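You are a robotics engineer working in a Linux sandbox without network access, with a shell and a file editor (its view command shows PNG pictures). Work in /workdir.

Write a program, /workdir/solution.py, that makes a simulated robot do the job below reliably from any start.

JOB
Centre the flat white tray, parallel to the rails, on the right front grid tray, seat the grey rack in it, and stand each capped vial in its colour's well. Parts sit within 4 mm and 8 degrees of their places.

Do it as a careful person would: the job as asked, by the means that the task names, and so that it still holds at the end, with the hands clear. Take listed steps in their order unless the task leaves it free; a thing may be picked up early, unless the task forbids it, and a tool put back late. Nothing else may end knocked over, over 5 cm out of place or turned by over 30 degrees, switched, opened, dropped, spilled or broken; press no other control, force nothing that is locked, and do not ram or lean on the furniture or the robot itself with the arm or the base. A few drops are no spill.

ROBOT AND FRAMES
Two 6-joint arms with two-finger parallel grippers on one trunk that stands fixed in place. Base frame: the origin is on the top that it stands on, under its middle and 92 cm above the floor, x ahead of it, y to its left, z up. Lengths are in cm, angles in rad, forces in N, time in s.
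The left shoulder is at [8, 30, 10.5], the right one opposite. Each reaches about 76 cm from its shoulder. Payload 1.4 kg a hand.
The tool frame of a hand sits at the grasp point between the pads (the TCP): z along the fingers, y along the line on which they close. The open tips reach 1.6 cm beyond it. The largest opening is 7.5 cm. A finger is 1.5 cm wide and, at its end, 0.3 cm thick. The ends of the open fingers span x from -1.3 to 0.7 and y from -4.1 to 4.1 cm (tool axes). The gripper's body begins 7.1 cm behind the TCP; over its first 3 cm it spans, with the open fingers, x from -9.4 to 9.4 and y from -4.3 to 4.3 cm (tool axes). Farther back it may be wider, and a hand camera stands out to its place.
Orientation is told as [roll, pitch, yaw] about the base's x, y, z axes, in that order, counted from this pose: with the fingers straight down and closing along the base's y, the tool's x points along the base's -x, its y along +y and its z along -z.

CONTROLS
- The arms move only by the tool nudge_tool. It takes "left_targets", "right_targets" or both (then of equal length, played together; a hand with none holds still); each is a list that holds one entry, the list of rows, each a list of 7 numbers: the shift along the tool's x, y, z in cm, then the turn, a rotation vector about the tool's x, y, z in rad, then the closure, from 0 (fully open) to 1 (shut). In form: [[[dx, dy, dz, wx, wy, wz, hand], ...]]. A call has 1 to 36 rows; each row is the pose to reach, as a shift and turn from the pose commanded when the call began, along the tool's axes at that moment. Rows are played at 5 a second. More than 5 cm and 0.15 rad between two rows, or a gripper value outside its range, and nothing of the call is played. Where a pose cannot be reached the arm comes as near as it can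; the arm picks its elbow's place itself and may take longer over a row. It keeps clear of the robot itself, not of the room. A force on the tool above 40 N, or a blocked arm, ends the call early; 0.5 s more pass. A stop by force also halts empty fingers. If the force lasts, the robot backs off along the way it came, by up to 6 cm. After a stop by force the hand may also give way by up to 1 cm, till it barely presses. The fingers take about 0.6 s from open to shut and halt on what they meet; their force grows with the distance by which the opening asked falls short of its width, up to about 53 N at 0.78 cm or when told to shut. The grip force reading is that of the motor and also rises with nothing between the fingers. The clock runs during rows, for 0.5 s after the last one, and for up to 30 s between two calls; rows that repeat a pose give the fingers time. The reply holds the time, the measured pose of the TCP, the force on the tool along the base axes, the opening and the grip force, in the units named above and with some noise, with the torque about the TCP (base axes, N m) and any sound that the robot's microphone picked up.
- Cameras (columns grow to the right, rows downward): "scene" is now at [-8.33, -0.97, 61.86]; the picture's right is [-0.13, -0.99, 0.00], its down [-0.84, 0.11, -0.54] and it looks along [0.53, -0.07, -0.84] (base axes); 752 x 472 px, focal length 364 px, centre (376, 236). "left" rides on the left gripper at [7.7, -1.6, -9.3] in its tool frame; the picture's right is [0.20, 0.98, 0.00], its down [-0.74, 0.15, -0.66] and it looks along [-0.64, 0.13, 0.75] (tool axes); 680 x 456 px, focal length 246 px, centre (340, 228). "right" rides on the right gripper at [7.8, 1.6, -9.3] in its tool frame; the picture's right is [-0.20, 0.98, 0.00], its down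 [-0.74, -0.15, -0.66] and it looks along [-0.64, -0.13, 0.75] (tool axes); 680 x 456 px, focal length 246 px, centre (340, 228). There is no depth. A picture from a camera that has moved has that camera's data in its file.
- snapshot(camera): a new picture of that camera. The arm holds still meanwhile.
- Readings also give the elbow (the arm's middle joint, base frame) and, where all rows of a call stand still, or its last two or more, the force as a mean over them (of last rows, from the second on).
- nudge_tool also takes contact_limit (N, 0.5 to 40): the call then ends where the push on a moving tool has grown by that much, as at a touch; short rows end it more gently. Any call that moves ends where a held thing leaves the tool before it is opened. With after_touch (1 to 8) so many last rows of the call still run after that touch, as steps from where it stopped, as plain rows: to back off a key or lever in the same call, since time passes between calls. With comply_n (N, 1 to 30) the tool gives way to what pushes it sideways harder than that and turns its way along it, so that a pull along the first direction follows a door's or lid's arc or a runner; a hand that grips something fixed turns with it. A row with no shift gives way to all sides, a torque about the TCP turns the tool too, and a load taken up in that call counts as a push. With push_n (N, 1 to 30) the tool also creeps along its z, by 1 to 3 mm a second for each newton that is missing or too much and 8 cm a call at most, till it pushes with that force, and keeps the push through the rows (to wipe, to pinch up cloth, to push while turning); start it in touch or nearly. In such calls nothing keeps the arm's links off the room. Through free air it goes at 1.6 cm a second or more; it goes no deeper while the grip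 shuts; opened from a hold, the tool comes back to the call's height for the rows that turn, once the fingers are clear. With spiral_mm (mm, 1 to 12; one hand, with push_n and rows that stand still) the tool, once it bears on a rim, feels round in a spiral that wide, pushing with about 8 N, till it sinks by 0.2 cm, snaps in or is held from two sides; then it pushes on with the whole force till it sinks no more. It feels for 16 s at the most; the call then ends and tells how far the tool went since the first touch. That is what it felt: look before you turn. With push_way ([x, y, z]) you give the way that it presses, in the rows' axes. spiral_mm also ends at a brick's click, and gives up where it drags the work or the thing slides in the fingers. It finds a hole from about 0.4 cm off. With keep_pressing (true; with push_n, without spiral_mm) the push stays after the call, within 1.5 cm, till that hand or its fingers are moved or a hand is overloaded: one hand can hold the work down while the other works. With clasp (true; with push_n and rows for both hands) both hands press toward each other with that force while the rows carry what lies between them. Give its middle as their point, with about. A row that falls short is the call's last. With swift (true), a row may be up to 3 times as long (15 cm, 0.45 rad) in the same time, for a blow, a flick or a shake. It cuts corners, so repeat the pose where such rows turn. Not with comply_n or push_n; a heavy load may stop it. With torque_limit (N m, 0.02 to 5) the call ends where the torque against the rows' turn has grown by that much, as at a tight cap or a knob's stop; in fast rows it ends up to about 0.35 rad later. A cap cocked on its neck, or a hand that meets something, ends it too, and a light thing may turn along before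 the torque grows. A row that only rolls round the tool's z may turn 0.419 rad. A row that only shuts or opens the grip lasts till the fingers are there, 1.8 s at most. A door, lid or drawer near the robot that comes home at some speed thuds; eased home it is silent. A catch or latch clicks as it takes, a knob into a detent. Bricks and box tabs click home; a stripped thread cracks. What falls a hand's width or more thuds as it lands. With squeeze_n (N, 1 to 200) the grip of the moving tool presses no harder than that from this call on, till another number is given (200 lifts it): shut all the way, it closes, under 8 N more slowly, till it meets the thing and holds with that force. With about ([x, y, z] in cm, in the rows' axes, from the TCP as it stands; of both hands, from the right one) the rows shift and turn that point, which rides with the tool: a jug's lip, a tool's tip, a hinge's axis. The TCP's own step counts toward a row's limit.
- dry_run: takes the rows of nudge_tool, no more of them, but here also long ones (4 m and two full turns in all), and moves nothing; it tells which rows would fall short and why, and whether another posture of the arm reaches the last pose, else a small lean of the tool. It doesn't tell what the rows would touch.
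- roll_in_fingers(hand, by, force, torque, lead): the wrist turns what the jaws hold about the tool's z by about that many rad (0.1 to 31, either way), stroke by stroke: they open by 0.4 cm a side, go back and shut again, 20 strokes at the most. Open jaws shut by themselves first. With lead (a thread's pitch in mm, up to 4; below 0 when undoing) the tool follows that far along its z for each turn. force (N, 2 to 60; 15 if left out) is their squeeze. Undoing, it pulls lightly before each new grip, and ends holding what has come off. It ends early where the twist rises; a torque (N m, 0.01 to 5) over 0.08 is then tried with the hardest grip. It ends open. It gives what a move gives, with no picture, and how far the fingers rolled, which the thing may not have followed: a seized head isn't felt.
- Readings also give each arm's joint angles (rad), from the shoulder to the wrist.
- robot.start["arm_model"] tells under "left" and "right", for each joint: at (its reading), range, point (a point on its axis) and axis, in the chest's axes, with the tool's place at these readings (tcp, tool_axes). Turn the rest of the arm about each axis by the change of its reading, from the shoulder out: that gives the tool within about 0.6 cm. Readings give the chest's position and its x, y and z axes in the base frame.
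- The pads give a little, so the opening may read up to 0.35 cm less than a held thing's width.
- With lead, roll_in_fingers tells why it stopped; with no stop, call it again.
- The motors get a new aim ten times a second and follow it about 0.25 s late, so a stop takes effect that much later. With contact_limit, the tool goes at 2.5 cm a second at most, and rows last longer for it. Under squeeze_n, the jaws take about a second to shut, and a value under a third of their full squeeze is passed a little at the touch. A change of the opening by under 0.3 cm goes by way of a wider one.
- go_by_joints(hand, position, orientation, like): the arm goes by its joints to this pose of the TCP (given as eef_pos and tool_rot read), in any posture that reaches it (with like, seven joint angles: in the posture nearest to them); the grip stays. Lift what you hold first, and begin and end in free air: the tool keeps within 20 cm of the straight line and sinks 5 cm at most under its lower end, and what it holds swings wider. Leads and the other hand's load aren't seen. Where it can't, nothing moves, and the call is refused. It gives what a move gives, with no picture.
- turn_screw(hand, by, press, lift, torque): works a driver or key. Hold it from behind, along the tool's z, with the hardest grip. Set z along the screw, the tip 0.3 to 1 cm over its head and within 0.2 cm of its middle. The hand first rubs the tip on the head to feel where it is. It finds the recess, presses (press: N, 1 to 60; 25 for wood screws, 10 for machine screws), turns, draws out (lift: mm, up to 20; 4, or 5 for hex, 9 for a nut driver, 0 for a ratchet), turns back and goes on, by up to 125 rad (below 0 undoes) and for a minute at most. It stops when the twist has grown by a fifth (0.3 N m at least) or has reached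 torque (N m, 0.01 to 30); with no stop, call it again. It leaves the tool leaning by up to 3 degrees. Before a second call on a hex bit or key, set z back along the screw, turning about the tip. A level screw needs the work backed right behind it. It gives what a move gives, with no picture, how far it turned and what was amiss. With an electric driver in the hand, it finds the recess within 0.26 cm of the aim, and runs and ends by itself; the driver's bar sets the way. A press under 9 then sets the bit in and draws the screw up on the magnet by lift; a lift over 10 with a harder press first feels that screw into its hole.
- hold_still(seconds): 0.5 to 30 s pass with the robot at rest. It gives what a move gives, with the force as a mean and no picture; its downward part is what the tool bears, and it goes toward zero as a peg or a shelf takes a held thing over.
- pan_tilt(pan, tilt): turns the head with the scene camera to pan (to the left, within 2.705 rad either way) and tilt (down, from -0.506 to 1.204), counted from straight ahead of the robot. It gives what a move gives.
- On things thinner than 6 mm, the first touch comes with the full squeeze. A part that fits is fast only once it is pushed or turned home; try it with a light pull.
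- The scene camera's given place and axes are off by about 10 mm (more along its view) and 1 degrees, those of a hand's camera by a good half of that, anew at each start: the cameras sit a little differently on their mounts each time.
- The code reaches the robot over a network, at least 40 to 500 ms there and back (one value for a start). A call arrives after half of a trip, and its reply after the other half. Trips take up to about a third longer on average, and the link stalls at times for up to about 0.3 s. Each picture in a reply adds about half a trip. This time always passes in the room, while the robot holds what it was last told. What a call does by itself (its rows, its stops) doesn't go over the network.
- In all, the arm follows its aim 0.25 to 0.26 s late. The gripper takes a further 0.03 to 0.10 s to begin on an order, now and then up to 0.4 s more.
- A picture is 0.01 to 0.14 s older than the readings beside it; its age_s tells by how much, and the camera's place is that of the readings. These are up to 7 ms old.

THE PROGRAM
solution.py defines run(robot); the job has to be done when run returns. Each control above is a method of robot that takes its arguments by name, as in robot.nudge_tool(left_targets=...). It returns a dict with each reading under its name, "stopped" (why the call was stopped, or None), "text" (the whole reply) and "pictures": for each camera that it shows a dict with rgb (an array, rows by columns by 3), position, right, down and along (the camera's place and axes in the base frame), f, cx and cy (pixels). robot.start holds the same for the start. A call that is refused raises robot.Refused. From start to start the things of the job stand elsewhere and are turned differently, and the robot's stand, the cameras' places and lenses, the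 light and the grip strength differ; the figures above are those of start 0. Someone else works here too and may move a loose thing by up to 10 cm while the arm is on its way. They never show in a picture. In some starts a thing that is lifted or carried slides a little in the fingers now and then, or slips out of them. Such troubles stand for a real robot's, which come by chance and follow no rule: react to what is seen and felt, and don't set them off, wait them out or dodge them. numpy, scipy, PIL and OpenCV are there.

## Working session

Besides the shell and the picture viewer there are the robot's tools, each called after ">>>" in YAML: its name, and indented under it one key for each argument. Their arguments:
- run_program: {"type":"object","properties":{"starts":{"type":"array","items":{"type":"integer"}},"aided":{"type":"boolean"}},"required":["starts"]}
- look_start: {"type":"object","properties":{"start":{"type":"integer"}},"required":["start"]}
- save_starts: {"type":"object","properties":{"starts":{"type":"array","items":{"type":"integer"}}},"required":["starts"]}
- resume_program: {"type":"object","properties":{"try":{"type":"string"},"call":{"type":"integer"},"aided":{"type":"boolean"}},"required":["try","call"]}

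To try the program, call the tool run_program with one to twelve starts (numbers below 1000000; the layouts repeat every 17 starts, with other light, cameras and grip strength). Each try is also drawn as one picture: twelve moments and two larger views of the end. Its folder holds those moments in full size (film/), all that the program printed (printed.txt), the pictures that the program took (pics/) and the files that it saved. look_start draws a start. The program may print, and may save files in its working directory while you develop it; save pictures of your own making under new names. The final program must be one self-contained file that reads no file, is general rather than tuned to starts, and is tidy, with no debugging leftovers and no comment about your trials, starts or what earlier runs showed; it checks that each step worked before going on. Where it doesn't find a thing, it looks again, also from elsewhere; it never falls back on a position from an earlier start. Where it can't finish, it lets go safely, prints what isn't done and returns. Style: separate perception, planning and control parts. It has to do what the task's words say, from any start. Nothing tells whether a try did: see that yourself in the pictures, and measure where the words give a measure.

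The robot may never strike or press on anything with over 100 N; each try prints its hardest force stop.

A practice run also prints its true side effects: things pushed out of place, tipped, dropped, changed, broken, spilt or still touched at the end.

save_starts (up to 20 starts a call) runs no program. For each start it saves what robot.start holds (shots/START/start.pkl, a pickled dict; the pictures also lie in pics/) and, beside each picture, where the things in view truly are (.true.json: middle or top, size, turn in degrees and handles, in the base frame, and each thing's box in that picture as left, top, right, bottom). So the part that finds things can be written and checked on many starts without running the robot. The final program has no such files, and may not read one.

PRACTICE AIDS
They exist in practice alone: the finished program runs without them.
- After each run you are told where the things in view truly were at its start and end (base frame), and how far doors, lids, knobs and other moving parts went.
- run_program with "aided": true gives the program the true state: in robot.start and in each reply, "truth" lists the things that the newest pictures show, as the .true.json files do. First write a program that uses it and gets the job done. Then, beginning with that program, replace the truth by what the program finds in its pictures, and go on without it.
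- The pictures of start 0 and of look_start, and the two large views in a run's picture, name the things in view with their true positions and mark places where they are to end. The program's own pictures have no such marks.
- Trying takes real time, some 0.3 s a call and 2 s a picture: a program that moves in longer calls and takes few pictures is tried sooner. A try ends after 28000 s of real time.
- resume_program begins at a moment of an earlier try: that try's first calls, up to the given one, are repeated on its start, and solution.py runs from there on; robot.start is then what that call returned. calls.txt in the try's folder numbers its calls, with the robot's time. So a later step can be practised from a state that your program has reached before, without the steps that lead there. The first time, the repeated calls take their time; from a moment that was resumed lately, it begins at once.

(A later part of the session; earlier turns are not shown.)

>>> run_program:
  starts: [28,45,34,35,36,37,38,40]
  aided: true

```text
start 28: the program ran to its end; ended at 1095 s after 461 calls; force stops 0; side effects: none; picture: runs/021_start28/film.png
truly, at the start (base frame, cm): flat white tray middle [41.3, -47.0, 0.9], turned -90.0 degrees; grey sample rack middle [15.9, -39.3, 1.2], turned -85.0 degrees; green-capped vial middle [10.3, -1.8, 2.6], turned -27.0 degrees; red-capped vial middle [19.3, 7.8, 2.6], turned -119.0 degrees; purple-capped vial middle [20.4, 1.3, 2.6], turned -90.0 degrees; yellow-capped vial middle [8.2, -16.3, 2.6], turned -100.0 degrees; blue-capped vial middle [14.6, -7.4, 2.6], turned -111.0 degrees; orange-capped vial middle [17.3, -16.5, 2.6], turned -128.0 degrees; lane stop peg middle [32.0, 30.5, 0.8], slid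 to 0.0 (shut 0.0, open 2.5); central grid tray middle [41.6, -17.6, 1.4], turned -90.0 degrees; glass vial middle [59.3, 29.6, 1.9], turned 135.0 degrees; glass vial middle [59.3, 26.3, 1.9], turned 172.0 degrees; glass vial middle [59.3, 23.1, 1.9], turned -151.0 degrees; glass vial middle [62.9, 29.6, 1.9], turned -3.0 degrees; glass vial middle [62.9, 26.3, 1.9], turned 34.0 degrees; glass vial middle [62.9, 23.1, 1.9], turned 71.0 degrees
truly, at the end (base frame, cm): flat white tray middle [41.6, -17.7, 3.7], turned -90.0 degrees; grey sample rack middle [41.6, -17.7, 4.5], turned -90.0 degrees; green-capped vial middle [41.6, -20.0, 6.7], turned -27.0 degrees; red-capped vial middle [41.5, -6.5, 6.7], turned -89.0 degrees; purple-capped vial middle [41.7, -29.0, 6.7], turned -165.0 degrees; yellow-capped vial middle [41.6, -15.6, 6.7], turned 5.0 degrees; blue-capped vial middle [41.6, -24.4, 6.7], turned 160.0 degrees; orange-capped vial middle [41.6, -11.1, 6.7], turned 172.0 degrees; infeed switch middle [12.8, -67.5, 7.1], turned to 0.0 degrees (shut 0.0, open 60.0); main switch middle [20.2, -67.5, 7.1], turned to 60.0 degrees (shut 0.0, open 60.0); outfeed switch middle [12.8, -76.0, 7.1], turned to 0.0 degrees (shut 0.0, open 60.0); fill button middle [20.2, -76.0, 6.8], slid to -0.0 (shut 0.0, open 0.4); lane stop peg middle [32.0, 30.5, 0.8], slid to 0.0 (shut 0.0, open 2.5); rubber stopper middle [-0.6, -64.1, 0.9], turned -90.0 degrees; rubber stopper middle [0.2, -66.7, 0.9], turned -90.0 degrees; steel dish middle [-2.0, -66.0, 0.9], turned -90.0 degrees
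truly, parts that move: lane stop peg slides from 0 (shut) to 25 (open) mm: 0 at the start, 0 to 0 on the way, 0 at the end; infeed switch turns from 0 (shut) to 60 (open) degrees: 0 at the start, 0 to 0 on the way, 0 at the end; main switch turns from 0 (shut) to 60 (open) degrees: 60 at the start, 60 to 60 on the way, 60 at the end; outfeed switch turns from 0 (shut) to 60 (open) degrees: 0 at the start, 0 to 0 on the way, 0 at the end; fill button slides from 0 (shut) to 4 (open) mm: -0 at the start, -0 to -0 on the way, -0 at the end; reset button slides from 0 (shut) to 4 (open) mm: -0 at the start, -0 to -0 on the way, -0 at the end; turntable switch turns from 0 (shut) to 60 (open) degrees: 0 at the start, 0 to 0 on the way, 0 at the end; emergency stop button slides from 0 (shut) to 8 (open) mm: 0 at the start, 0 to 0 on the way, 0 at the end
184 Setback: the right arm did not get there: out of reach
292 Setback: the right arm did not get there: out of reach
386 Setback: it was gone when the hand came
389 Setback: no hand can take it from where it is
400 Setback: no hand can take it from where it is
403 Setback: no hand can take it from where it is
412 Setback: no hand can take it from where it is
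418 Setback: no hand can take it from where it is
427 Setback: no hand can take it from where it is
433 Setback: things had moved when the hand came
458 Setback: no hand can take it from where it is
461 Not done: the blue vial is not in its place.

start 45: the program did not end by itself; ended at 19635 s after 14076 calls; force stops 0; side effects: none; picture: runs/021_start45/film.png
truly, at the start (base frame, cm): flat white tray middle [41.3, -47.0, 0.9], turned -90.0 degrees; grey sample rack middle [15.9, -39.3, 1.2], turned -85.0 degrees; green-capped vial middle [10.3, -1.8, 2.6], turned -27.0 degrees; red-capped vial middle [19.3, 7.8, 2.6], turned -119.0 degrees; purple-capped vial middle [20.4, 1.3, 2.6], turned -90.0 degrees; yellow-capped vial middle [8.2, -16.3, 2.6], turned -100.0 degrees; blue-capped vial middle [14.6, -7.4, 2.6], turned -111.0 degrees; orange-capped vial middle [17.3, -16.5, 2.6], turned -128.0 degrees; lane stop peg middle [32.0, 30.5, 0.8], slid to 0.0 (shut 0.0, open 2.5); central grid tray middle [41.6, -17.6, 1.4], turned -90.0 degrees; glass vial middle [59.3, 29.6, 1.9], turned 135.0 degrees; glass vial middle [59.3, 26.3, 1.9], turned 172.0 degrees; glass vial middle [59.3, 23.1, 1.9], turned -151.0 degrees; glass vial middle [62.9, 29.6, 1.9], turned -3.0 degrees; glass vial middle [62.9, 26.3, 1.9], turned 34.0 degrees; glass vial middle [62.9, 23.1, 1.9], turned 71.0 degrees
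truly, at the end (base frame, cm): flat white tray middle [41.8, -17.7, 3.7], turned -90.0 degrees; grey sample rack middle [41.8, -17.7, 4.5], turned -89.0 degrees; green-capped vial middle [41.9, -20.0, 6.7], turned -131.0 degrees; red-capped vial middle [41.7, -6.5, 6.7], turned -119.0 degrees; purple-capped vial middle [20.4, 1.3, 2.6], turned -90.0 degrees; yellow-capped vial middle [8.2, -16.3, 2.6], turned -100.0 degrees; blue-capped vial middle [14.6, -7.4, 2.6], turned -111.0 degrees; orange-capped vial middle [41.8, -11.0, 6.7], turned 173.0 degrees; infeed switch middle [12.8, -67.5, 7.1], turned to 0.0 degrees (shut 0.0, open 60.0); main switch middle [20.2, -67.5, 7.1], turned to 60.0 degrees (shut 0.0, open 60.0); outfeed switch middle [12.8, -76.0, 7.1], turned to 0.0 degrees (shut 0.0, open 60.0); fill button middle [20.2, -76.0, 6.8], slid to -0.0 (shut 0.0, open 0.4); rubber stopper middle [-0.6, -64.1, 0.9], turned -90.0 degrees; rubber stopper middle [0.2, -66.7, 0.9], turned -90.0 degrees; steel dish middle [-2.0, -66.0, 0.9], turned -90.0 degrees; rubber stopper middle [-3.4, -64.1, 0.9], turned -90.0 degrees
truly, parts that move: lane stop peg slides from 0 (shut) to 25 (open) mm: 0 at the start, 0 to 0 on the way, 0 at the end; infeed switch turns from 0 (shut) to 60 (open) degrees: 0 at the start, 0 to 0 on the way, 0 at the end; main switch turns from 0 (shut) to 60 (open) degrees: 60 at the start, 60 to 60 on the way, 60 at the end; outfeed switch turns from 0 (shut) to 60 (open) degrees: 0 at the start, 0 to 0 on the way, 0 at the end; fill button slides from 0 (shut) to 4 (open) mm: -0 at the start, -0 to -0 on the way, -0 at the end
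eft arm did not get there: out of reach
13996 Setback: the left arm did not get there: out of reach
13998 Setback: the left arm did not get there: out of reach
14000 Setback: the left arm did not get there: out of reach
14002 Setback: the left arm did not get there: out of reach
14004 Setback: the left arm did not get there: out of reach
14006 Setback: the left arm did not get there: out of reach
14008 Setback: the left arm did not get there: out of reach
14010 Setback: the left arm did not get there: out of reach
14012 Setback: the left arm did not get there: out of reach
14014 Setback: the left arm did not get there: out of reach
14016 Setback: the left arm did not get there: out of reach
14018 Setback: the left arm did not get there: out of reach
14020 Setback: the left arm did not get there: out of reach
14022 Setback: the left arm did not get there: out of reach
14024 Setback: the left arm did not get there: out of reach
14026 Setback: the left arm did not get there: out of reach
14028 Setback: the left arm did not get there: out of reach
14030 Setback: the left arm did not get there: out of reach
14032 Setback: the left arm did not get there: out of reach
14034 Setback: the left arm did not get there: out of reach
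14036 Setback: the left arm did not get there: out of reach
14038 Setback: the left arm did not get there: out of reach
14040 Setback: the left arm did not get there: out of reach
14042 Setback: the left arm did not get there: out of reach
14044 Setback: the left arm did not get there: out of reach
14046 Setback: the left arm did not get there: out of reach
14048 Setback: the left arm did not get there: out of reach
14050 Setback: the left arm did not get there: out of reach
14052 Setback: the left arm did not get there: out of reach
14054 Setback: the left arm did not get there: out of reach
14056 Setback: the left arm did not get there: out of reach
14058 Setback: the left arm did not get there: out of reach
14060 Setback: the left arm did not get there: out of reach
14062 Setback: the left arm did not get there: out of reach
14064 Setback: the left arm did not get there: out of reach
14066 Setback: the left arm did not get there: out of reach
14068 Setback: the left arm did not get there: out of reach
14070 Setback: the left arm did not get there: out of reach
14072 Setback: the left arm did not get there: out of reach
14074 Setback: the left arm did not get there: out of reach
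14076 Setback: the left arm did not get there: out of reach

start 34: the program ran to its end; ended at 977 s after 376 calls; force stops 0; side effects: none; picture: runs/021_start34/film.png
truly, at the start (base frame, cm): flat white tray middle [46.3, -37.0, 0.9], turned -90.0 degrees; grey sample rack middle [19.5, -27.0, 1.2], turned -86.0 degrees; green-capped vial middle [23.3, 28.3, 2.6], turned -56.0 degrees; red-capped vial middle [17.8, 19.5, 2.6], turned -103.0 degrees; purple-capped vial middle [19.9, 11.8, 2.6], turned -72.0 degrees; yellow-capped vial middle [25.8, 19.5, 2.6], turned -112.0 degrees; blue-capped vial middle [22.7, 4.0, 2.6], turned -70.0 degrees; orange-capped vial middle [21.3, -7.4, 2.6], turned -57.0 degrees; lane stop peg middle [37.0, 40.5, 0.8], slid to 0.0 (shut 0.0, open 2.5); left grid tray middle [46.6, 14.6, 1.4], turned -90.0 degrees; central grid tray middle [46.6, -7.6, 1.4], turned -90.0 degrees; glass vial middle [64.3, 33.1, 1.9], turned -151.0 degrees; glass vial middle [64.3, 36.3, 1.9], turned 172.0 degrees; glass vial middle [64.3, 39.6, 1.9], turned 135.0 degrees; glass vial middle [67.9, 33.1, 1.9], turned 71.0 degrees; glass vial middle [67.9, 36.3, 1.9], turned 34.0 degrees
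truly, at the end (base frame, cm): flat white tray middle [46.7, -7.3, 3.7], turned -89.0 degrees; grey sample rack middle [46.7, -7.1, 4.5], turned -89.0 degrees; green-capped vial middle [46.7, -9.4, 6.7], turned -42.0 degrees; red-capped vial middle [46.6, 4.2, 6.7], turned -88.0 degrees; purple-capped vial middle [46.9, -18.3, 6.7], turned 20.0 degrees; yellow-capped vial middle [46.7, -4.9, 6.7], turned -142.0 degrees; blue-capped vial middle [46.9, -13.8, 6.7], turned 21.0 degrees; orange-capped vial middle [46.7, -0.3, 6.7], turned 3.0 degrees; infeed switch middle [17.8, -57.5, 7.1], turned to 0.0 degrees (shut 0.0, open 60.0); outfeed switch middle [17.8, -66.0, 7.1], turned to 0.0 degrees (shut 0.0, open 60.0); main switch middle [25.2, -57.5, 7.1], turned to 60.0 degrees (shut 0.0, open 60.0); fill button middle [25.2, -66.0, 6.8], slid to -0.0 (shut 0.0, open 0.4); turntable switch middle [17.8, -74.4, 7.1], turned to 0.0 degrees (shut 0.0, open 60.0); rubber stopper middle [5.2, -56.7, 0.9], turned -90.0 degrees; glass vial middle [6.0, -67.0, 2.4], turned -102.0 degrees; rubber stopper middle [4.4, -54.1, 0.9], turned -90.0 degrees
truly, parts that move: lane stop peg slides from 0 (shut) to 25 (open) mm: 0 at the start, 0 to 0 on the way, 0 at the end; main switch turns from 0 (shut) to 60 (open) degrees: 60 at the start, 60 to 60 on the way, 60 at the end; infeed switch turns from 0 (shut) to 60 (open) degrees: 0 at the start, 0 to 0 on the way, 0 at the end; outfeed switch turns from 0 (shut) to 60 (open) degrees: 0 at the start, 0 to 0 on the way, 0 at the end; fill button slides from 0 (shut) to 4 (open) mm: -0 at the start, -0 to -0 on the way, -0 at the end; turntable switch turns from 0 (shut) to 60 (open) degrees: 0 at the start, 0 to 0 on the way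, 0 at the end
65 Setback: the right arm did not get there: stopped in row 10 (right hand): the held thing left the tool; the commanded pose is now the measured one

start 35: the program ran to its end; ended at 745 s after 323 calls; force stops 0; side effects: none; picture: runs/021_start35/film.png
truly, at the start (base frame, cm): flat white tray middle [41.3, -52.0, 0.9], turned -90.0 degrees; grey sample rack middle [20.1, -45.3, 1.2], turned -95.0 degrees; green-capped vial middle [18.2, 10.2, 2.6], turned -67.0 degrees; red-capped vial middle [22.1, 2.3, 2.6], turned -93.0 degrees; purple-capped vial middle [18.8, -3.0, 2.6], turned -55.0 degrees; yellow-capped vial middle [14.5, -8.0, 2.6], turned -104.0 degrees; blue-capped vial middle [19.3, -20.5, 2.6], turned -104.0 degrees; orange-capped vial middle [20.4, -14.0, 2.6], turned 133.0 degrees; central grid tray middle [41.6, -22.6, 1.4], turned -90.0 degrees; lane stop peg middle [32.0, 25.5, 0.8], slid to 0.0 (shut 0.0, open 2.5); glass vial middle [59.3, 24.6, 1.9], turned 135.0 degrees; glass vial middle [59.3, 21.3, 1.9], turned 172.0 degrees; glass vial middle [59.3, 18.1, 1.9], turned -151.0 degrees; glass vial middle [62.9, 24.6, 1.9], turned -3.0 degrees; glass vial middle [62.9, 21.3, 1.9], turned 34.0 degrees; glass vial middle [62.9, 18.1, 1.9], turned 71.0 degrees
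truly, at the end (base frame, cm): flat white tray middle [41.8, -22.5, 3.7], turned -90.0 degrees; grey sample rack middle [41.6, -22.6, 4.5], turned -90.0 degrees; green-capped vial middle [41.6, -24.8, 6.7], turned -158.0 degrees; red-capped vial middle [41.7, -11.3, 6.7], turned -93.0 degrees; purple-capped vial middle [41.6, -33.9, 6.7], turned -160.0 degrees; yellow-capped vial middle [41.6, -20.4, 6.7], turned 136.0 degrees; blue-capped vial middle [41.6, -29.4, 6.7], turned 76.0 degrees; orange-capped vial middle [41.6, -15.9, 6.7], turned 43.0 degrees; infeed switch middle [12.8, -72.5, 7.1], turned to 0.0 degrees (shut 0.0, open 60.0); main switch middle [20.2, -72.5, 7.1], turned to 60.0 degrees (shut 0.0, open 60.0); lane stop peg middle [32.0, 25.5, 0.8], slid to 0.0 (shut 0.0, open 2.5); outfeed switch middle [12.8, -81.0, 7.1], turned to 0.0 degrees (shut 0.0, open 60.0); rubber stopper middle [-0.6, -69.1, 0.9], turned -90.0 degrees; fill button middle [20.2, -81.0, 6.8], slid to -0.0 (shut 0.0, open 0.4); rubber stopper middle [0.2, -71.7, 0.9], turned -90.0 degrees; rubber stopper middle [-3.4, -69.1, 0.9], turned -90.0 degrees
truly, parts that move: lane stop peg slides from 0 (shut) to 25 (open) mm: 0 at the start, 0 to 0 on the way, 0 at the end; infeed switch turns from 0 (shut) to 60 (open) degrees: 0 at the start, 0 to 0 on the way, 0 at the end; main switch turns from 0 (shut) to 60 (open) degrees: 60 at the start, 60 to 60 on the way, 60 at the end; outfeed switch turns from 0 (shut) to 60 (open) degrees: 0 at the start, 0 to 0 on the way, 0 at the end; fill button slides from 0 (shut) to 4 (open) mm: -0 at the start, -0 to -0 on the way, -0 at the end

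start 36: the program ran to its end; ended at 825 s after 339 calls; force stops 0; side effects: none; picture: runs/021_start36/film.png
truly, at the start (base frame, cm): flat white tray middle [46.3, -37.0, 0.9], turned -90.0 degrees; grey sample rack middle [21.0, -21.2, 1.2], turned -73.0 degrees; green-capped vial middle [9.7, 9.7, 2.6], turned -121.0 degrees; red-capped vial middle [25.6, 6.6, 2.6], turned 57.0 degrees; purple-capped vial middle [19.0, 12.8, 2.6], turned -117.0 degrees; yellow-capped vial middle [13.7, 0.9, 2.6], turned -125.0 degrees; blue-capped vial middle [26.1, -2.0, 2.6], turned -105.0 degrees; orange-capped vial middle [19.7, -0.6, 2.6], turned -61.0 degrees; lane stop peg middle [37.0, 40.5, 0.8], slid to 0.0 (shut 0.0, open 2.5); left grid tray middle [46.6, 14.6, 1.4], turned -90.0 degrees; central grid tray middle [46.6, -7.6, 1.4], turned -90.0 degrees; glass vial middle [64.3, 33.1, 1.9], turned -151.0 degrees; glass vial middle [64.3, 36.3, 1.9], turned 172.0 degrees; glass vial middle [64.3, 39.6, 1.9], turned 135.0 degrees; glass vial middle [67.9, 33.1, 1.9], turned 71.0 degrees; glass vial middle [67.9, 36.3, 1.9], turned 34.0 degrees
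truly, at the end (base frame, cm): flat white tray middle [46.6, -7.5, 3.7], turned -90.0 degrees; grey sample rack middle [46.6, -7.5, 4.5], turned -90.0 degrees; green-capped vial middle [46.6, -9.7, 6.7], turned -150.0 degrees; red-capped vial middle [46.7, 3.8, 6.7], turned 27.0 degrees; purple-capped vial middle [46.6, -18.8, 6.7], turned -56.0 degrees; yellow-capped vial middle [46.6, -5.2, 6.7], turned -126.0 degrees; blue-capped vial middle [46.6, -14.3, 6.7], turned -45.0 degrees; orange-capped vial middle [46.7, -0.7, 6.7], turned -76.0 degrees; infeed switch middle [17.8, -57.5, 7.1], turned to 0.0 degrees (shut 0.0, open 60.0); outfeed switch middle [17.8, -66.0, 7.1], turned to 0.0 degrees (shut 0.0, open 60.0); main switch middle [25.2, -57.5, 7.1], turned to 60.0 degrees (shut 0.0, open 60.0); fill button middle [25.2, -66.0, 6.8], slid to -0.0 (shut 0.0, open 0.4); turntable switch middle [17.8, -74.4, 7.1], turned to 0.0 degrees (shut 0.0, open 60.0); glass vial middle [6.0, -67.0, 2.4], turned -102.0 degrees; rubber stopper middle [5.2, -56.7, 0.9], turned -90.0 degrees; rubber stopper middle [3.0, -58.3, 0.9], turned -90.0 degrees
truly, parts that move: lane stop peg slides from 0 (shut) to 25 (open) mm: 0 at the start, 0 to 0 on the way, 0 at the end; main switch turns from 0 (shut) to 60 (open) degrees: 60 at the start, 60 to 60 on the way, 60 at the end; outfeed switch turns from 0 (shut) to 60 (open) degrees: 0 at the start, 0 to 0 on the way, 0 at the end; infeed switch turns from 0 (shut) to 60 (open) degrees: 0 at the start, 0 to 0 on the way, 0 at the end; turntable switch turns from 0 (shut) to 60 (open) degrees: 0 at the start, 0 to 0 on the way, 0 at the end; fill button slides from 0 (shut) to 4 (open) mm: -0 at the start, -0 to -0 on the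 way, -0 at the end

start 37: the program ran to its end; ended at 883 s after 386 calls; force stops 0; side effects: none; picture: runs/021_start37/film.png
truly, at the start (base frame, cm): flat white tray middle [46.3, -32.0, 0.9], turned -90.0 degrees; grey sample rack middle [19.0, -17.3, 1.2], turned -76.0 degrees; green-capped vial middle [22.5, 27.1, 2.6], turned -150.0 degrees; red-capped vial middle [27.3, 20.5, 2.6], turned -89.0 degrees; purple-capped vial middle [14.4, 5.9, 2.6], turned -65.0 degrees; yellow-capped vial middle [13.1, 0.9, 2.6], turned -61.0 degrees; blue-capped vial middle [26.0, 11.6, 2.6], turned -86.0 degrees; orange-capped vial middle [23.3, 0.8, 2.6], turned -91.0 degrees; left grid tray middle [46.6, 19.6, 1.4], turned -90.0 degrees; lane stop peg middle [37.0, 45.5, 0.8], slid to 0.0 (shut 0.0, open 2.5); main switch middle [25.2, -52.5, 7.1], turned to 60.0 degrees (shut 0.0, open 60.0); glass vial middle [64.3, 38.1, 1.9], turned -151.0 degrees; glass vial middle [64.3, 41.3, 1.9], turned 172.0 degrees; central grid tray middle [46.6, -2.6, 1.4], turned -90.0 degrees; glass vial middle [67.9, 38.1, 1.9], turned 71.0 degrees; glass vial middle [67.9, 41.3, 1.9], turned 34.0 degrees
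truly, at the end (base frame, cm): flat white tray middle [46.7, -2.5, 3.7], turned -90.0 degrees; grey sample rack middle [46.5, -2.6, 4.5], turned -90.0 degrees; green-capped vial middle [46.5, -4.9, 6.7], turned -149.0 degrees; red-capped vial middle [46.5, 8.6, 6.7], turned 135.0 degrees; purple-capped vial middle [46.6, -13.9, 6.7], turned -65.0 degrees; yellow-capped vial middle [46.6, -0.4, 6.7], turned -136.0 degrees; blue-capped vial middle [46.6, -9.3, 6.7], turned -10.0 degrees; orange-capped vial middle [46.5, 4.1, 6.7], turned 164.0 degrees; outfeed switch middle [17.8, -61.0, 7.1], turned to 0.0 degrees (shut 0.0, open 60.0); infeed switch middle [17.8, -52.5, 7.1], turned to 0.0 degrees (shut 0.0, open 60.0); turntable switch middle [17.8, -69.4, 7.1], turned to 0.0 degrees (shut 0.0, open 60.0); fill button middle [25.2, -61.0, 6.8], slid to -0.0 (shut 0.0, open 0.4); main switch middle [25.2, -52.5, 7.1], turned to 60.0 degrees (shut 0.0, open 60.0); glass vial middle [6.0, -62.0, 2.4], turned -102.0 degrees; reset button middle [25.2, -69.4, 6.8], slid to -0.0 (shut 0.0, open 0.4); rubber stopper middle [5.2, -51.7, 0.9], turned -90.0 degrees
truly, parts that move: lane stop peg slides from 0 (shut) to 25 (open) mm: 0 at the start, 0 to 0 on the way, 0 at the end; main switch turns from 0 (shut) to 60 (open) degrees: 60 at the start, 60 to 60 on the way, 60 at the end; infeed switch turns from 0 (shut) to 60 (open) degrees: 0 at the start, 0 to 0 on the way, 0 at the end; fill button slides from 0 (shut) to 4 (open) mm: -0 at the start, -0 to -0 on the way, -0 at the end; outfeed switch turns from 0 (shut) to 60 (open) degrees: 0 at the start, 0 to 0 on the way, 0 at the end; turntable switch turns from 0 (shut) to 60 (open) degrees: 0 at the start, 0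 to 0 on the way, 0 at the end; reset button slides from 0 (shut) to 4 (open) mm: -0 at the start, -0 to -0 on the way, -0 at the end
174 Setback: things had moved when the hand came
183 Setback: things had moved when the hand came

start 38: the program ran to its end; ended at 719 s after 302 calls; force stops 0; side effects: none; picture: runs/021_start38/film.png
truly, at the start (base frame, cm): flat white tray middle [46.3, -32.0, 0.9], turned -90.0 degrees; grey sample rack middle [21.9, -24.0, 1.2], turned -87.0 degrees; green-capped vial middle [13.6, 17.7, 2.6], turned 117.0 degrees; red-capped vial middle [21.3, 27.3, 2.6], turned -74.0 degrees; purple-capped vial middle [25.2, 19.2, 2.6], turned -129.0 degrees; yellow-capped vial middle [16.3, 3.2, 2.6], turned 160.0 degrees; blue-capped vial middle [15.1, -5.0, 2.6], turned -89.0 degrees; orange-capped vial middle [25.6, 2.2, 2.6], turned -136.0 degrees; left grid tray middle [46.6, 19.6, 1.4], turned -90.0 degrees; lane stop peg middle [37.0, 45.5, 0.8], slid to 0.0 (shut 0.0, open 2.5); main switch middle [25.2, -52.5, 7.1], turned to 60.0 degrees (shut 0.0, open 60.0); glass vial middle [64.3, 38.1, 1.9], turned -151.0 degrees; glass vial middle [64.3, 41.3, 1.9], turned 172.0 degrees; central grid tray middle [46.6, -2.6, 1.4], turned -90.0 degrees; glass vial middle [67.9, 38.1, 1.9], turned 71.0 degrees; glass vial middle [67.9, 41.3, 1.9], turned 34.0 degrees
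truly, at the end (base frame, cm): flat white tray middle [46.6, -2.6, 3.7], turned -87.0 degrees; grey sample rack middle [46.6, -2.5, 4.5], turned -87.0 degrees; green-capped vial middle [46.8, -4.7, 6.7], turned 149.0 degrees; red-capped vial middle [46.0, 8.8, 6.7], turned -42.0 degrees; purple-capped vial middle [47.2, -13.7, 6.7], turned -112.0 degrees; yellow-capped vial middle [46.5, -0.2, 6.7], turned 164.0 degrees; blue-capped vial middle [46.9, -9.3, 6.7], turned -41.0 degrees; orange-capped vial middle [46.3, 4.3, 6.7], turned -88.0 degrees; outfeed switch middle [17.8, -61.0, 7.1], turned to 0.0 degrees (shut 0.0, open 60.0); infeed switch middle [17.8, -52.5, 7.1], turned to 0.0 degrees (shut 0.0, open 60.0); turntable switch middle [17.8, -69.4, 7.1], turned to 0.0 degrees (shut 0.0, open 60.0); fill button middle [25.2, -61.0, 6.8], slid to -0.0 (shut 0.0, open 0.4); main switch middle [25.2, -52.5, 7.1], turned to 60.0 degrees (shut 0.0, open 60.0); reset button middle [25.2, -69.4, 6.8], slid to -0.0 (shut 0.0, open 0.4); glass vial middle [6.0, -62.0, 2.4], turned -102.0 degrees; glass vial middle [4.0, -68.0, 2.4], turned -65.0 degrees
truly, parts that move: lane stop peg slides from 0 (shut) to 25 (open) mm: 0 at the start, 0 to 0 on the way, 0 at the end; main switch turns from 0 (shut) to 60 (open) degrees: 60 at the start, 60 to 60 on the way, 60 at the end; infeed switch turns from 0 (shut) to 60 (open) degrees: 0 at the start, 0 to 0 on the way, 0 at the end; fill button slides from 0 (shut) to 4 (open) mm: -0 at the start, -0 to -0 on the way, -0 at the end; outfeed switch turns from 0 (shut) to 60 (open) degrees: 0 at the start, 0 to 0 on the way, 0 at the end; turntable switch turns from 0 (shut) to 60 (open) degrees: 0 at the start, 0 to 0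 on the way, 0 at the end; reset button slides from 0 (shut) to 4 (open) mm: -0 at the start, -0 to -0 on the way, -0 at the end; light switch turns from 0 (shut) to 60 (open) degrees: 60 at the start, 60 to 60 on the way, 60 at the end

start 40: the program ran to its end; ended at 923 s after 423 calls; force stops 0; side effects: none; picture: runs/021_start40/film.png
truly, at the start (base frame, cm): flat white tray middle [46.3, -62.0, 0.9], turned -90.0 degrees; grey sample rack middle [17.7, -47.5, 1.2], turned -73.0 degrees; green-capped vial middle [12.3, -12.2, 2.6], turned 36.0 degrees; red-capped vial middle [26.7, -9.3, 2.6], turned -112.0 degrees; purple-capped vial middle [24.2, -15.1, 2.6], turned -61.0 degrees; yellow-capped vial middle [14.0, -24.9, 2.6], turned -178.0 degrees; blue-capped vial middle [24.5, -20.9, 2.6], turned -94.0 degrees; orange-capped vial middle [18.9, -23.9, 2.6], turned -83.0 degrees; central grid tray middle [46.6, -32.6, 1.4], turned -90.0 degrees; lane stop peg middle [37.0, 15.5, 0.8], slid to 0.0 (shut 0.0, open 2.5); left grid tray middle [46.6, -10.4, 1.4], turned -90.0 degrees; glass vial middle [64.3, 14.6, 1.9], turned 135.0 degrees; glass vial middle [64.3, 11.3, 1.9], turned 172.0 degrees; glass vial middle [67.9, 14.6, 1.9], turned -3.0 degrees; glass vial middle [64.3, 8.1, 1.9], turned -151.0 degrees; glass vial middle [67.9, 11.3, 1.9], turned 34.0 degrees
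truly, at the end (base frame, cm): flat white tray middle [46.7, -32.6, 3.7], turned -90.0 degrees; grey sample rack middle [46.6, -32.6, 4.5], turned -89.0 degrees; green-capped vial middle [46.5, -34.8, 6.7], turned -160.0 degrees; red-capped vial middle [46.5, -21.4, 6.7], turned -97.0 degrees; purple-capped vial middle [46.6, -43.8, 6.7], turned -137.0 degrees; yellow-capped vial middle [46.6, -30.3, 6.7], turned 17.0 degrees; blue-capped vial middle [46.7, -39.4, 6.7], turned 86.0 degrees; orange-capped vial middle [46.5, -25.9, 6.7], turned -142.0 degrees; lane stop peg middle [37.0, 15.5, 0.8], slid to 0.0 (shut 0.0, open 2.5); infeed switch middle [17.8, -82.5, 7.1], turned to 0.0 degrees (shut 0.0, open 60.0); rubber stopper middle [4.4, -79.1, 0.9], turned -90.0 degrees; main switch middle [25.2, -82.5, 7.1], turned to 60.0 degrees (shut 0.0, open 60.0); rubber stopper middle [1.6, -79.1, 0.9], turned -90.0 degrees; rubber stopper middle [5.2, -81.7, 0.9], turned -90.0 degrees; steel dish middle [3.0, -81.0, 0.9], turned -90.0 degrees; rubber stopper middle [0.8, -81.7, 0.9], turned -90.0 degrees
truly, parts that move: lane stop peg slides from 0 (shut) to 25 (open) mm: 0 at the start, 0 to 0 on the way, 0 at the end; infeed switch turns from 0 (shut) to 60 (open) degrees: 0 at the start, 0 to 0 on the way, 0 at the end; main switch turns from 0 (shut) to 60 (open) degrees: 60 at the start, 60 to 60 on the way, 60 at the end; outfeed switch turns from 0 (shut) to 60 (open) degrees: 0 at the start, 0 to 0 on the way, 0 at the end
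77 Setback: the right arm did not get there: stopped in row 18 (right hand): the held thing left the tool; the commanded pose is now the measured one
229 Setback: it cannot be put down as it is held
```

```bash
cd /workdir; ls runs/021_start45; awk '$1>=160 && $1<=300' runs/021_start45/trace.txt | grep -v -E "reach 0|grasp|carry |grey" | cut -c1-150 | head -40; echo; echo 28; awk '$1>=170' runs/021_start28/trace.txt | grep -v -E "reach 0|grasp|carry |grey" | cut -c1-150
```

```text
calls.txt
film
film.png
pics
printed.txt
solution.py
trace.txt
161 follow_held red [ 0.03 11.09 8.23 0.07 0.42 0.6 ] (49, 0.64) T [ 0. 11.1] z10.9 f8.2 y-28 t1
162 follow_held red [ 0.03 11.09 8.23 0.07 0.51 0.6 ] (47, 0.62) T [ 0. 11.1] z10.9 f8.2 y-28 t1
164 follow_held red [ 0.15 11.19 6.47 0.24 -0.63 0.27] (47, 0.62) T [ 0.1 11.3] z9.1 f6.5 y-29 t1
166 lower True [-0.08 -0.01 -0.07] z 8.57 [-0.6, -0.5, -0.8]
167 lower True [-0.03 0. 0.15] z 7.67 [0.8, 0.4, 2.5]
171 locate True red [ 0.09 11.08 3.99 -0.05 -0.15 0.39] (52, 0.98) T [ 0. 11.2] z6.7 f4.1 y-29 t0
171 judge red vial True
173 pick right orange vial 150/-20 [ 0.24 -0.14] 0.0 0.1 ====
176 locate True orange [-24.54 1.09 -0.04 -0.1 -0.05 -0. ] (81, 0.86) T [-24.4 1.1] z2.6 f0.0 y-38 t0
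178 track True orange [-24.62 1.05 -0.04 -0.28 0.07 -0. ] (79, 0.82) T [-24.4 1.1] z2.6 f0.0 y-38 t0
179 lower True [-0.03 -0.06 -0.02] z 3.76 [0.9, 0.6, 0.0]
180 track True orange [-24.6 1.05 0.02 -0.21 0.28 -0. ] (77, 0.82) T [-24.4 1.1] z2.6 f0.0 y-38 t0
182 follow_held orange [-24.64 0.98 0.03 -0.05 0.55 -0. ] (61, 0.78) T [-24.4 1.1] z2.6 f0.0 y-37 t0
185 follow_held orange [-24.67 1.01 3.02 0.33 0.97 -0.1 ] (58, 0.75) T [-24.5 1.1] z5.6 f3.0 y-38 t0
188 follow_held orange [ 0.14 6.63 8.42 0.83 -0.48 -59.7 ] (40, 0.52) T [0.1 6.6] z11.1 f8.4 y263 t1
189 follow_held orange [ 0.14 6.65 8.42 1.02 -0.37 -59.7 ] (39, 0.51) T [0.1 6.6] z11.1 f8.4 y263 t1
191 follow_held orange [ 0.07 6.75 6.5 0.81 -0.14 -59.44] (39, 0.51) T [0. 6.7] z9.2 f6.5 y263 t1
196 lower True [-0.07 0.11 0.06] z 8.51 [1.7, -0.3, 0.1]
197 lower True [-0.06 0.05 0.15] z 7.61 [0.5, 0.6, 2.6]
201 locate True orange [ 0.13 6.53 4.07 0.52 -0.03 -59.43] (49, 0.92) T [0.1 6.6] z6.7 f4.1 y263 t0
201 judge orange vial True
229 pick right yellow vial 30/0 [0. 0.] 1.0 0.7 ====
232 locate True yellow [-33.53 1.31 -0.05 -0.07 -0.04 0. ] (69, 0.81) T [-33.5 1.3] z2.6 f0.0 y-10 t0
234 track True yellow [-33.5 1.27 -0.13 -0.03 -0.05 -0. ] (72, 0.83) T [-33.5 1.3] z2.6 f0.0 y-10 t0
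235 !!!! Setback: the right arm did not get there: out of reach
237 search yellow vial
241 locate True yellow [-33.47 1.41 -0.04 0. -0.08 0. ] (71, 0.84) T [-33.5 1.3] z2.6 f0.0 y-10 t0
243 pick right green vial 75/-10 [-0.04 -0.13] 0.0 0.0 ====
245 locate True green [-31.48 15.89 -0.06 -0.19 -0.02 -0. ] (77, 0.89) T [-31.4 15.8] z2.6 f0.0 y63 t0
248 track True green [-31.47 15.91 -0.16 -0.14 -0.28 0. ] (82, 0.87) T [-31.4 15.8] z2.6 f0.0 y63 t0
249 lower True [-0.05 0.15 -0. ] z 3.59 [0.9, 1.0, -0.1]
250 track True green [-31.48 15.91 -0.14 -0.08 -0.28 0. ] (75, 0.8) T [-31.4 15.8] z2.6 f0.0 y63 t0
252 follow_held green [-31.55 15.91 -0.13 -0.22 -0.24 0. ] (47, 0.6) T [-31.4 15.8] z2.6 f0.0 y63 t0
255 follow_held green [-31.64 16.04 2.91 0.15 -0.29 0.01] (43, 0.56) T [-31.6 15.9] z5.7 f3.1 y63 t0
259 follow_held green [ 0.22 -2.52 8.12 0.68 -0.09 -104.55] (39, 0.51) T [ 0. -2.4] z10.9 f8.2 y-41 t1
260 follow_held green [ 0.22 -2.52 8.12 0.67 -0.06 -104.55] (40, 0.52) T [ 0. -2.4] z10.9 f8.2 y-41 t1
262 follow_held green [ 0.02 -2.26 6.43 -0.48 2.23 -104.4 ] (56, 0.71) T [ 0.1 -2.3] z9.2 f6.5 y-41 t1
264 lower True [-0.05 0.03 0.01] z 8.54 [-2.3, -1.0, -0.7]
265 lower True [-0.04 -0.05 0.06] z 7.64 [-0.3, 0.0, 1.3]
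269 locate True green [ 0.28 -2.57 3.98 0.03 -0.1 -104.27] (51, 0.94) T [ 0.2 -2.4] z6.7 f4.1 y-41 t0

28
170 lower True [-0.01 -0. 0.14] z 7.65 [2.2, 0.3, 2.6]
174 locate True orange [-0.04 6.41 4.13 0.02 -0. 0. ] (44, 0.83) T [-0.1 6.5] z6.7 f4.1 y262 t0
174 judge orange vial True
180 pick right yellow vial 0/0 [0. 0.] 1.0 0.8 ====
183 locate True yellow [-33.29 1.29 -0.02 0.04 -0.2 -0. ] (71, 0.84) T [-33.5 1.3] z2.6 f0.0 y-10 t0
184 !!!! Setback: the right arm did not get there: out of reach
186 search yellow vial
190 locate True yellow [-33.25 1.28 0.02 0.04 -0.38 0. ] (74, 0.88) T [-33.5 1.3] z2.6 f0.0 y-10 t0
192 pick right green vial 30/-10 [-0.12 -0.07] 0.0 0.0 ====
194 locate True green [-31.24 15.89 -0.02 0.03 0.01 0. ] (74, 0.85) T [-31.4 15.8] z2.6 f0.0 y63 t0
196 track True green [-31.22 15.91 -0.04 0.17 -0.22 -0. ] (79, 0.87) T [-31.4 15.8] z2.6 f0.0 y63 t0
197 lower True [0.01 0.11 0.1 ] z 3.71 [-0.3, -0.6, 0.8]
198 track True green [-31.16 15.9 0.02 0.25 -0.47 -0. ] (85, 0.9) T [-31.4 15.8] z2.6 f0.0 y63 t0
200 follow_held green [-31.19 16.01 0.04 0.43 -0.78 -0. ] (71, 0.86) T [-31.4 15.9] z2.6 f0.0 y63 t0
203 follow_held green [-31.2 16.1 2.99 0.58 -0.83 0.13] (72, 0.87) T [-31.4 16. ] z5.6 f3.0 y63 t0
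206 follow_held green [-0.15 -2.44 8.31 0.47 -0.27 0.03] (74, 0.89) T [-0.3 -2.5] z11.0 f8.4 y63 t1
207 follow_held green [-0.15 -2.44 8.31 0.49 -0.3 0.03] (74, 0.89) T [-0.3 -2.5] z11.0 f8.4 y63 t1
210 follow_held green [-0.1 -2.38 6.12 0.19 0.05 0.06] (70, 0.84) T [-0.3 -2.4] z8.8 f6.2 y63 t1
216 lower True [ 0.01 0.02 -0.04] z 8.56 [1.0, 0.5, 0.9]
218 lower True [ 0.04 -0.03 0.16] z 7.66 [2.3, 0.1, 4.1]
222 locate True green [-0.04 -2.43 4.09 0. -0.07 -0. ] (52, 0.98) T [-0.1 -2.4] z6.7 f4.1 y63 t0
222 judge green vial True
224 pick right blue vial 0/0 [0. 0.] 0.0 0.1 ====
226 locate True blue [-26.99 10.18 -0.06 -0.09 -0.1 -0. ] (71, 0.86) T [-27.1 10.2] z2.6 f0.0 y-21 t0
228 track True blue [-26.96 10.23 -0.08 -0.08 -0.28 0. ] (83, 0.97) T [-27.1 10.2] z2.6 f0.0 y-21 t0
229 lower True [ 0.04 -0.03 0.06] z 3.57 [0.1, -0.4, 0.4]
230 track True blue [-26.95 10.21 -0.07 0.03 -0.43 0. ] (90, 0.99) T [-27.1 10.2] z2.6 f0.0 y-21 t0
232 follow_held blue [-26.95 10.2 -0.07 0.03 -0.5 0. ] (65, 0.83) T [-27.1 10.2] z2.6 f0.0 y-20 t0
235 follow_held blue [-27.03 10.06 2.86 -0.27 -0.8 -0.06] (66, 0.86) T [-27.2 10.1] z5.5 f2.9 y-21 t0
239 follow_held blue [ -0.08 -6.84 8.42 0.97 0.05 -89.83] (68, 0.86) T [-0.1 -6.8] z11.2 f8.5 y250 t1
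240 follow_held blue [ -0.08 -6.83 8.43 0.98 0.06 -89.83] (69, 0.87) T [-0.1 -6.8] z11.2 f8.5 y250 t1
243 follow_held blue [ -0.12 -6.86 6.05 0.51 0.62 -89.85] (66, 0.82) T [-0.2 -6.8] z8.8 f6.1 y250 t1
248 lower True [-0.09 0.02 0.05] z 8.48 [-0.7, 0.3, 0.5]
249 lower True [-0.02 -0.02 0.11] z 7.58 [-0.3, 0.0, 0.0]
253 locate True blue [ 0.02 -6.96 4.04 0.11 -0.23 -89.7 ] (47, 0.89) T [-0.1 -6.8] z6.7 f4.1 y250 t0
253 judge blue vial True
255 pick right purple vial 0/-10 [-0.14 0. ] 0.0 0.0 ====
258 locate True purple [-21.05 18.89 0.01 -0.03 -0.15 -0. ] (77, 0.89) T [-21.3 18.9] z2.6 f0.0 y0 t0
261 track True purple [-21.1 18.93 0.03 -0.09 -0.4 -0. ] (77, 0.85) T [-21.3 18.9] z2.6 f0.0 y0 t0
262 lower True [ 0.04 -0.07 -0.04] z 3.78 [0.9, 0.6, 0.4]
263 track True purple [-21.1 18.94 0.01 -0.14 -0.68 0. ] (84, 0.89) T [-21.3 18.9] z2.6 f0.0 y0 t0
265 follow_held purple [-21.09 18.88 0.01 -0.14 -0.9 0. ] (68, 0.83) T [-21.3 18.8] z2.6 f0.0 y0 t0
268 follow_held purple [-21.19 18.9 2.98 -0.32 -0.97 -0.09] (71, 0.87) T [-21.4 18.9] z5.6 f3.0 y0 t0
272 follow_held purple [ -0.03 -11.54 8.11 -0.29 -0.13 -75.6 ] (66, 0.8) T [ -0.1 -11.4] z10.8 f8.2 y-75 t1
273 follow_held purple [ -0.03 -11.54 8.11 -0.3 -0.14 -75.6 ] (67, 0.82) T [ -0.1 -11.4] z10.8 f8.2 y-75 t1
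275 follow_held purple [ -0.16 -11.5 6.31 -0.13 -0.41 -74.69] (66, 0.82) T [ -0.3 -11.4] z9.0 f6.3 y-74 t1
278 lower True [ 0.08 -0.04 0.15] z 8.47 [-0.1, -0.7, 0.5]
279 lower True [ 0.07 -0.06 0.18] z 7.57 [-1.3, -1.0, 1.1]
283 locate True purple [ 0.05 -11.45 4.08 0.02 -0.49 -75.11] (51, 0.96) T [ -0.1 -11.3] z6.7 f4.1 y-75 t0
283 judge purple vial True
289 pick right yellow vial -15/-10 [-0.13 0.04] 1.0 1.0 ====
291 locate True yellow [-33.28 1.3 0.04 0.09 -0.5 -0. ] (76, 0.87) T [-33.5 1.3] z2.6 f0.0 y-10 t0
292 !!!! Setback: the right arm did not get there: out of reach
294 search yellow vial
297 locate True yellow [-33.27 1.27 0.06 0.04 -0.61 -0. ] (73, 0.87) T [-33.5 1.3] z2.6 f0.0 y-10 t0
349 pick left yellow vial -120/-48 [0.3 0.51] 0.0 6.8 ====
352 locate True yellow [-33.52 1.15 -0.05 -0.48 0.28 -0. ] (83, 0.92) T [-33.5 1.3] z2.6 f0.0 y-10 t0
354 track True yellow [-33.43 1.16 -0.02 -0.79 0.49 0. ] (79, 0.84) T [-33.5 1.3] z2.6 f0.0 y-10 t0
356 lower True [-0.12 0.02 0.18] z 3.88 [-0.3, 0.6, 0.9]
357 track True yellow [-33.48 1.17 -0.03 -0.91 0.5 0. ] (68, 0.62) T [-33.5 1.3] z2.6 f0.0 y-10 t0
359 follow_held yellow [-33.53 1.2 -0.03 -1.16 0.65 -0. ] (52, 0.62) T [-33.5 1.4] z2.6 f0.0 y-10 t0
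362 follow_held yellow [-33.56 1.13 3.12 -1.97 1.02 -0.04] (43, 0.57) T [-33.6 1.3] z5.8 f3.2 y-10 t0
366 follow_held yellow [ -0.26 2.06 8.14 -0.11 0.44 104.76] (55, 0.73) T [-0.5 2. ] z10.7 f8.0 y95 t2
367 follow_held yellow [ -0.27 2.06 8.14 -0.09 0.44 104.76] (57, 0.76) T [-0.5 2. ] z10.7 f8.0 y95 t2
369 follow_held yellow [ 0.15 2.22 6.46 -0.78 -0.41 105.36] (55, 0.73) T [0. 2.3] z9.1 f6.4 y95 t1
372 lower True [ 0.05 0.05 -0.12] z 8.91 [-2.0, 3.8, -2.1]
374 lower True [ 0.12 -0.09 0.24] z 8.01 [0.2, 0.5, 1.4]
378 locate True yellow [ 0. 2.03 4.12 -1.38 -0.34 105.3 ] (50, 0.94) T [-0.1 2. ] z6.7 f4.1 y95 t0
378 judge yellow vial True
381 fit grid [ 0.03 -0.03 0.05 -0.08 -0.14 0.06]
381 locate True white [-0.02 -0.2 2.76 0.05 -0.59 0.2 ] (80, 0.95) T [-0.1 -0.1] z3.7 f2.8 y0 t0
381 judge white tray True
381 locate True red [-0.3 10.93 4.21 0.11 -0.42 30.04] (41, 0.77) T [-0.2 11.1] z6.7 f4.1 y1 t0
381 judge red vial True
381 locate True orange [-0.27 6.47 4.19 0. -0.11 0. ] (44, 0.83) T [-0.1 6.5] z6.7 f4.1 y262 t0
381 judge orange vial True
381 locate True yellow [ 0.12 1.97 4.06 0.01 -0.06 0. ] (41, 0.77) T [-0.1 2. ] z6.7 f4.1 y95 t0
381 judge yellow vial True
381 locate True green [-0.03 -2.45 4.09 -0.01 -0.1 -0. ] (40, 0.75) T [-0.1 -2.4] z6.7 f4.1 y63 t0
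381 judge green vial True
381 locate True blue [ 2.54 -11.66 5.18 1.79 9.45 -0. ] (54, 0.78) T [-0.1 -6.8] z6.7 f4.1 y250 t0
381 judge blue vial False
381 locate True purple [ 0.2 -11.58 4.09 0.03 -0.46 -75.11] (37, 0.7) T [ 0. -11.4] z6.7 f4.1 y-75 t0
381 judge purple vial True
384 pick right blue vial 0/-11 [-0.27 0. ] 0.0 0.2 ====
386 locate False blue [ 2.54 -11.66 5.18 1.79 9.45 -0. ] (54, 0.78) T [-0.1 -6.8] z6.7 f4.1 y250 t0
386 !!!! Setback: it was gone when the hand came
386 search blue vial
389 locate True blue [ 47.84 -64.66 0.01 -0.01 -0.03 -0. ] (45, 0.47) T [-0.1 -6.8] z6.7 f4.1 y250 t0
389 !!!! Setback: no hand can take it from where it is
389 search blue vial
400 locate True blue [-19.32 -65.64 0.03 0.06 0. -0. ] (62, 0.65) T [-0.1 -6.8] z6.7 f4.1 y250 t0
400 !!!! Setback: no hand can take it from where it is
400 search blue vial
403 locate True blue [ 17.02 -64.38 -0.01 0.05 0.08 -0. ] (57, 0.59) T [-0.1 -6.8] z6.7 f4.1 y250 t0
403 !!!! Setback: no hand can take it from where it is
403 search blue vial
412 locate True blue [-19.67 -65.01 0.09 0.01 -0.04 -0.01] (46, 0.48) T [-0.1 -6.8] z6.7 f4.1 y250 t0
412 !!!! Setback: no hand can take it from where it is
412 search blue vial
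418 locate True blue [ -22.9 -144. 0.06 -0.03 -0.04 0. ] (66, 0.69) T [-0.1 -6.8] z6.7 f4.1 y250 t0
418 !!!! Setback: no hand can take it from where it is
418 search blue vial
427 locate True blue [-19.41 -65.08 0.06 0.09 0.02 0.01] (63, 0.66) T [-0.1 -6.8] z6.7 f4.1 y250 t0
427 !!!! Setback: no hand can take it from where it is
427 search blue vial
429 locate True blue [ 11.38 -39.49 -0.05 -0.04 0.11 -0. ] (63, 0.66) T [-0.1 -6.8] z6.7 f4.1 y250 t0
431 pick right blue vial -30/-30 [-0.35 0.2 ] 0.0 0.6 ====
433 locate True blue [ 19.84 -36.02 3.03 -1.29 6.61 -0. ] (41, 0.43) T [-0.1 -6.8] z6.7 f4.1 y250 t0
433 !!!! Setback: things had moved when the hand came
435 search blue vial
441 locate True blue [ 26.27 -34.1 5.65 57.29 76.28 -57.18] (54, 0.49) T [-0.1 -6.8] z6.7 f4.1 y250 t0
458 !!!! Setback: no hand can take it from where it is
460 fit grid [ 0.05 0.01 -0.02 -0.01 -0.01 -0.01]
460 locate True white [-0. -0.16 2.75 0.06 -0.77 0.2 ] (104, 0.83) T [-0.1 -0.1] z3.7 f2.8 y0 t0
460 judge white tray True
460 locate True red [-0.09 11.02 4.09 -0.05 0. 0. ] (52, 0.96) T [-0.2 11.1] z6.7 f4.1 y1 t0
460 judge red vial True
460 locate True orange [-0.14 6.47 4.17 -0.06 -0.11 0. ] (48, 0.96) T [-0.1 6.5] z6.7 f4.1 y262 t0
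460 judge orange vial True
460 locate True yellow [ 0. 2.01 4.08 -0.01 -0.09 0. ] (49, 0.92) T [-0.1 2. ] z6.7 f4.1 y95 t0
460 judge yellow vial True
460 locate True green [-0.02 -2.46 4.06 -0. -0.08 -0. ] (51, 0.96) T [-0.1 -2.4] z6.7 f4.1 y63 t0
460 judge green vial True
460 locate True purple [ 0.07 -11.45 4.08 0.07 -0.41 -75.11] (48, 0.91) T [ 0. -11.4] z6.7 f4.1 y-75 t0
460 judge purple vial True
461 !!!! Not done: the blue vial is not in its place.
```

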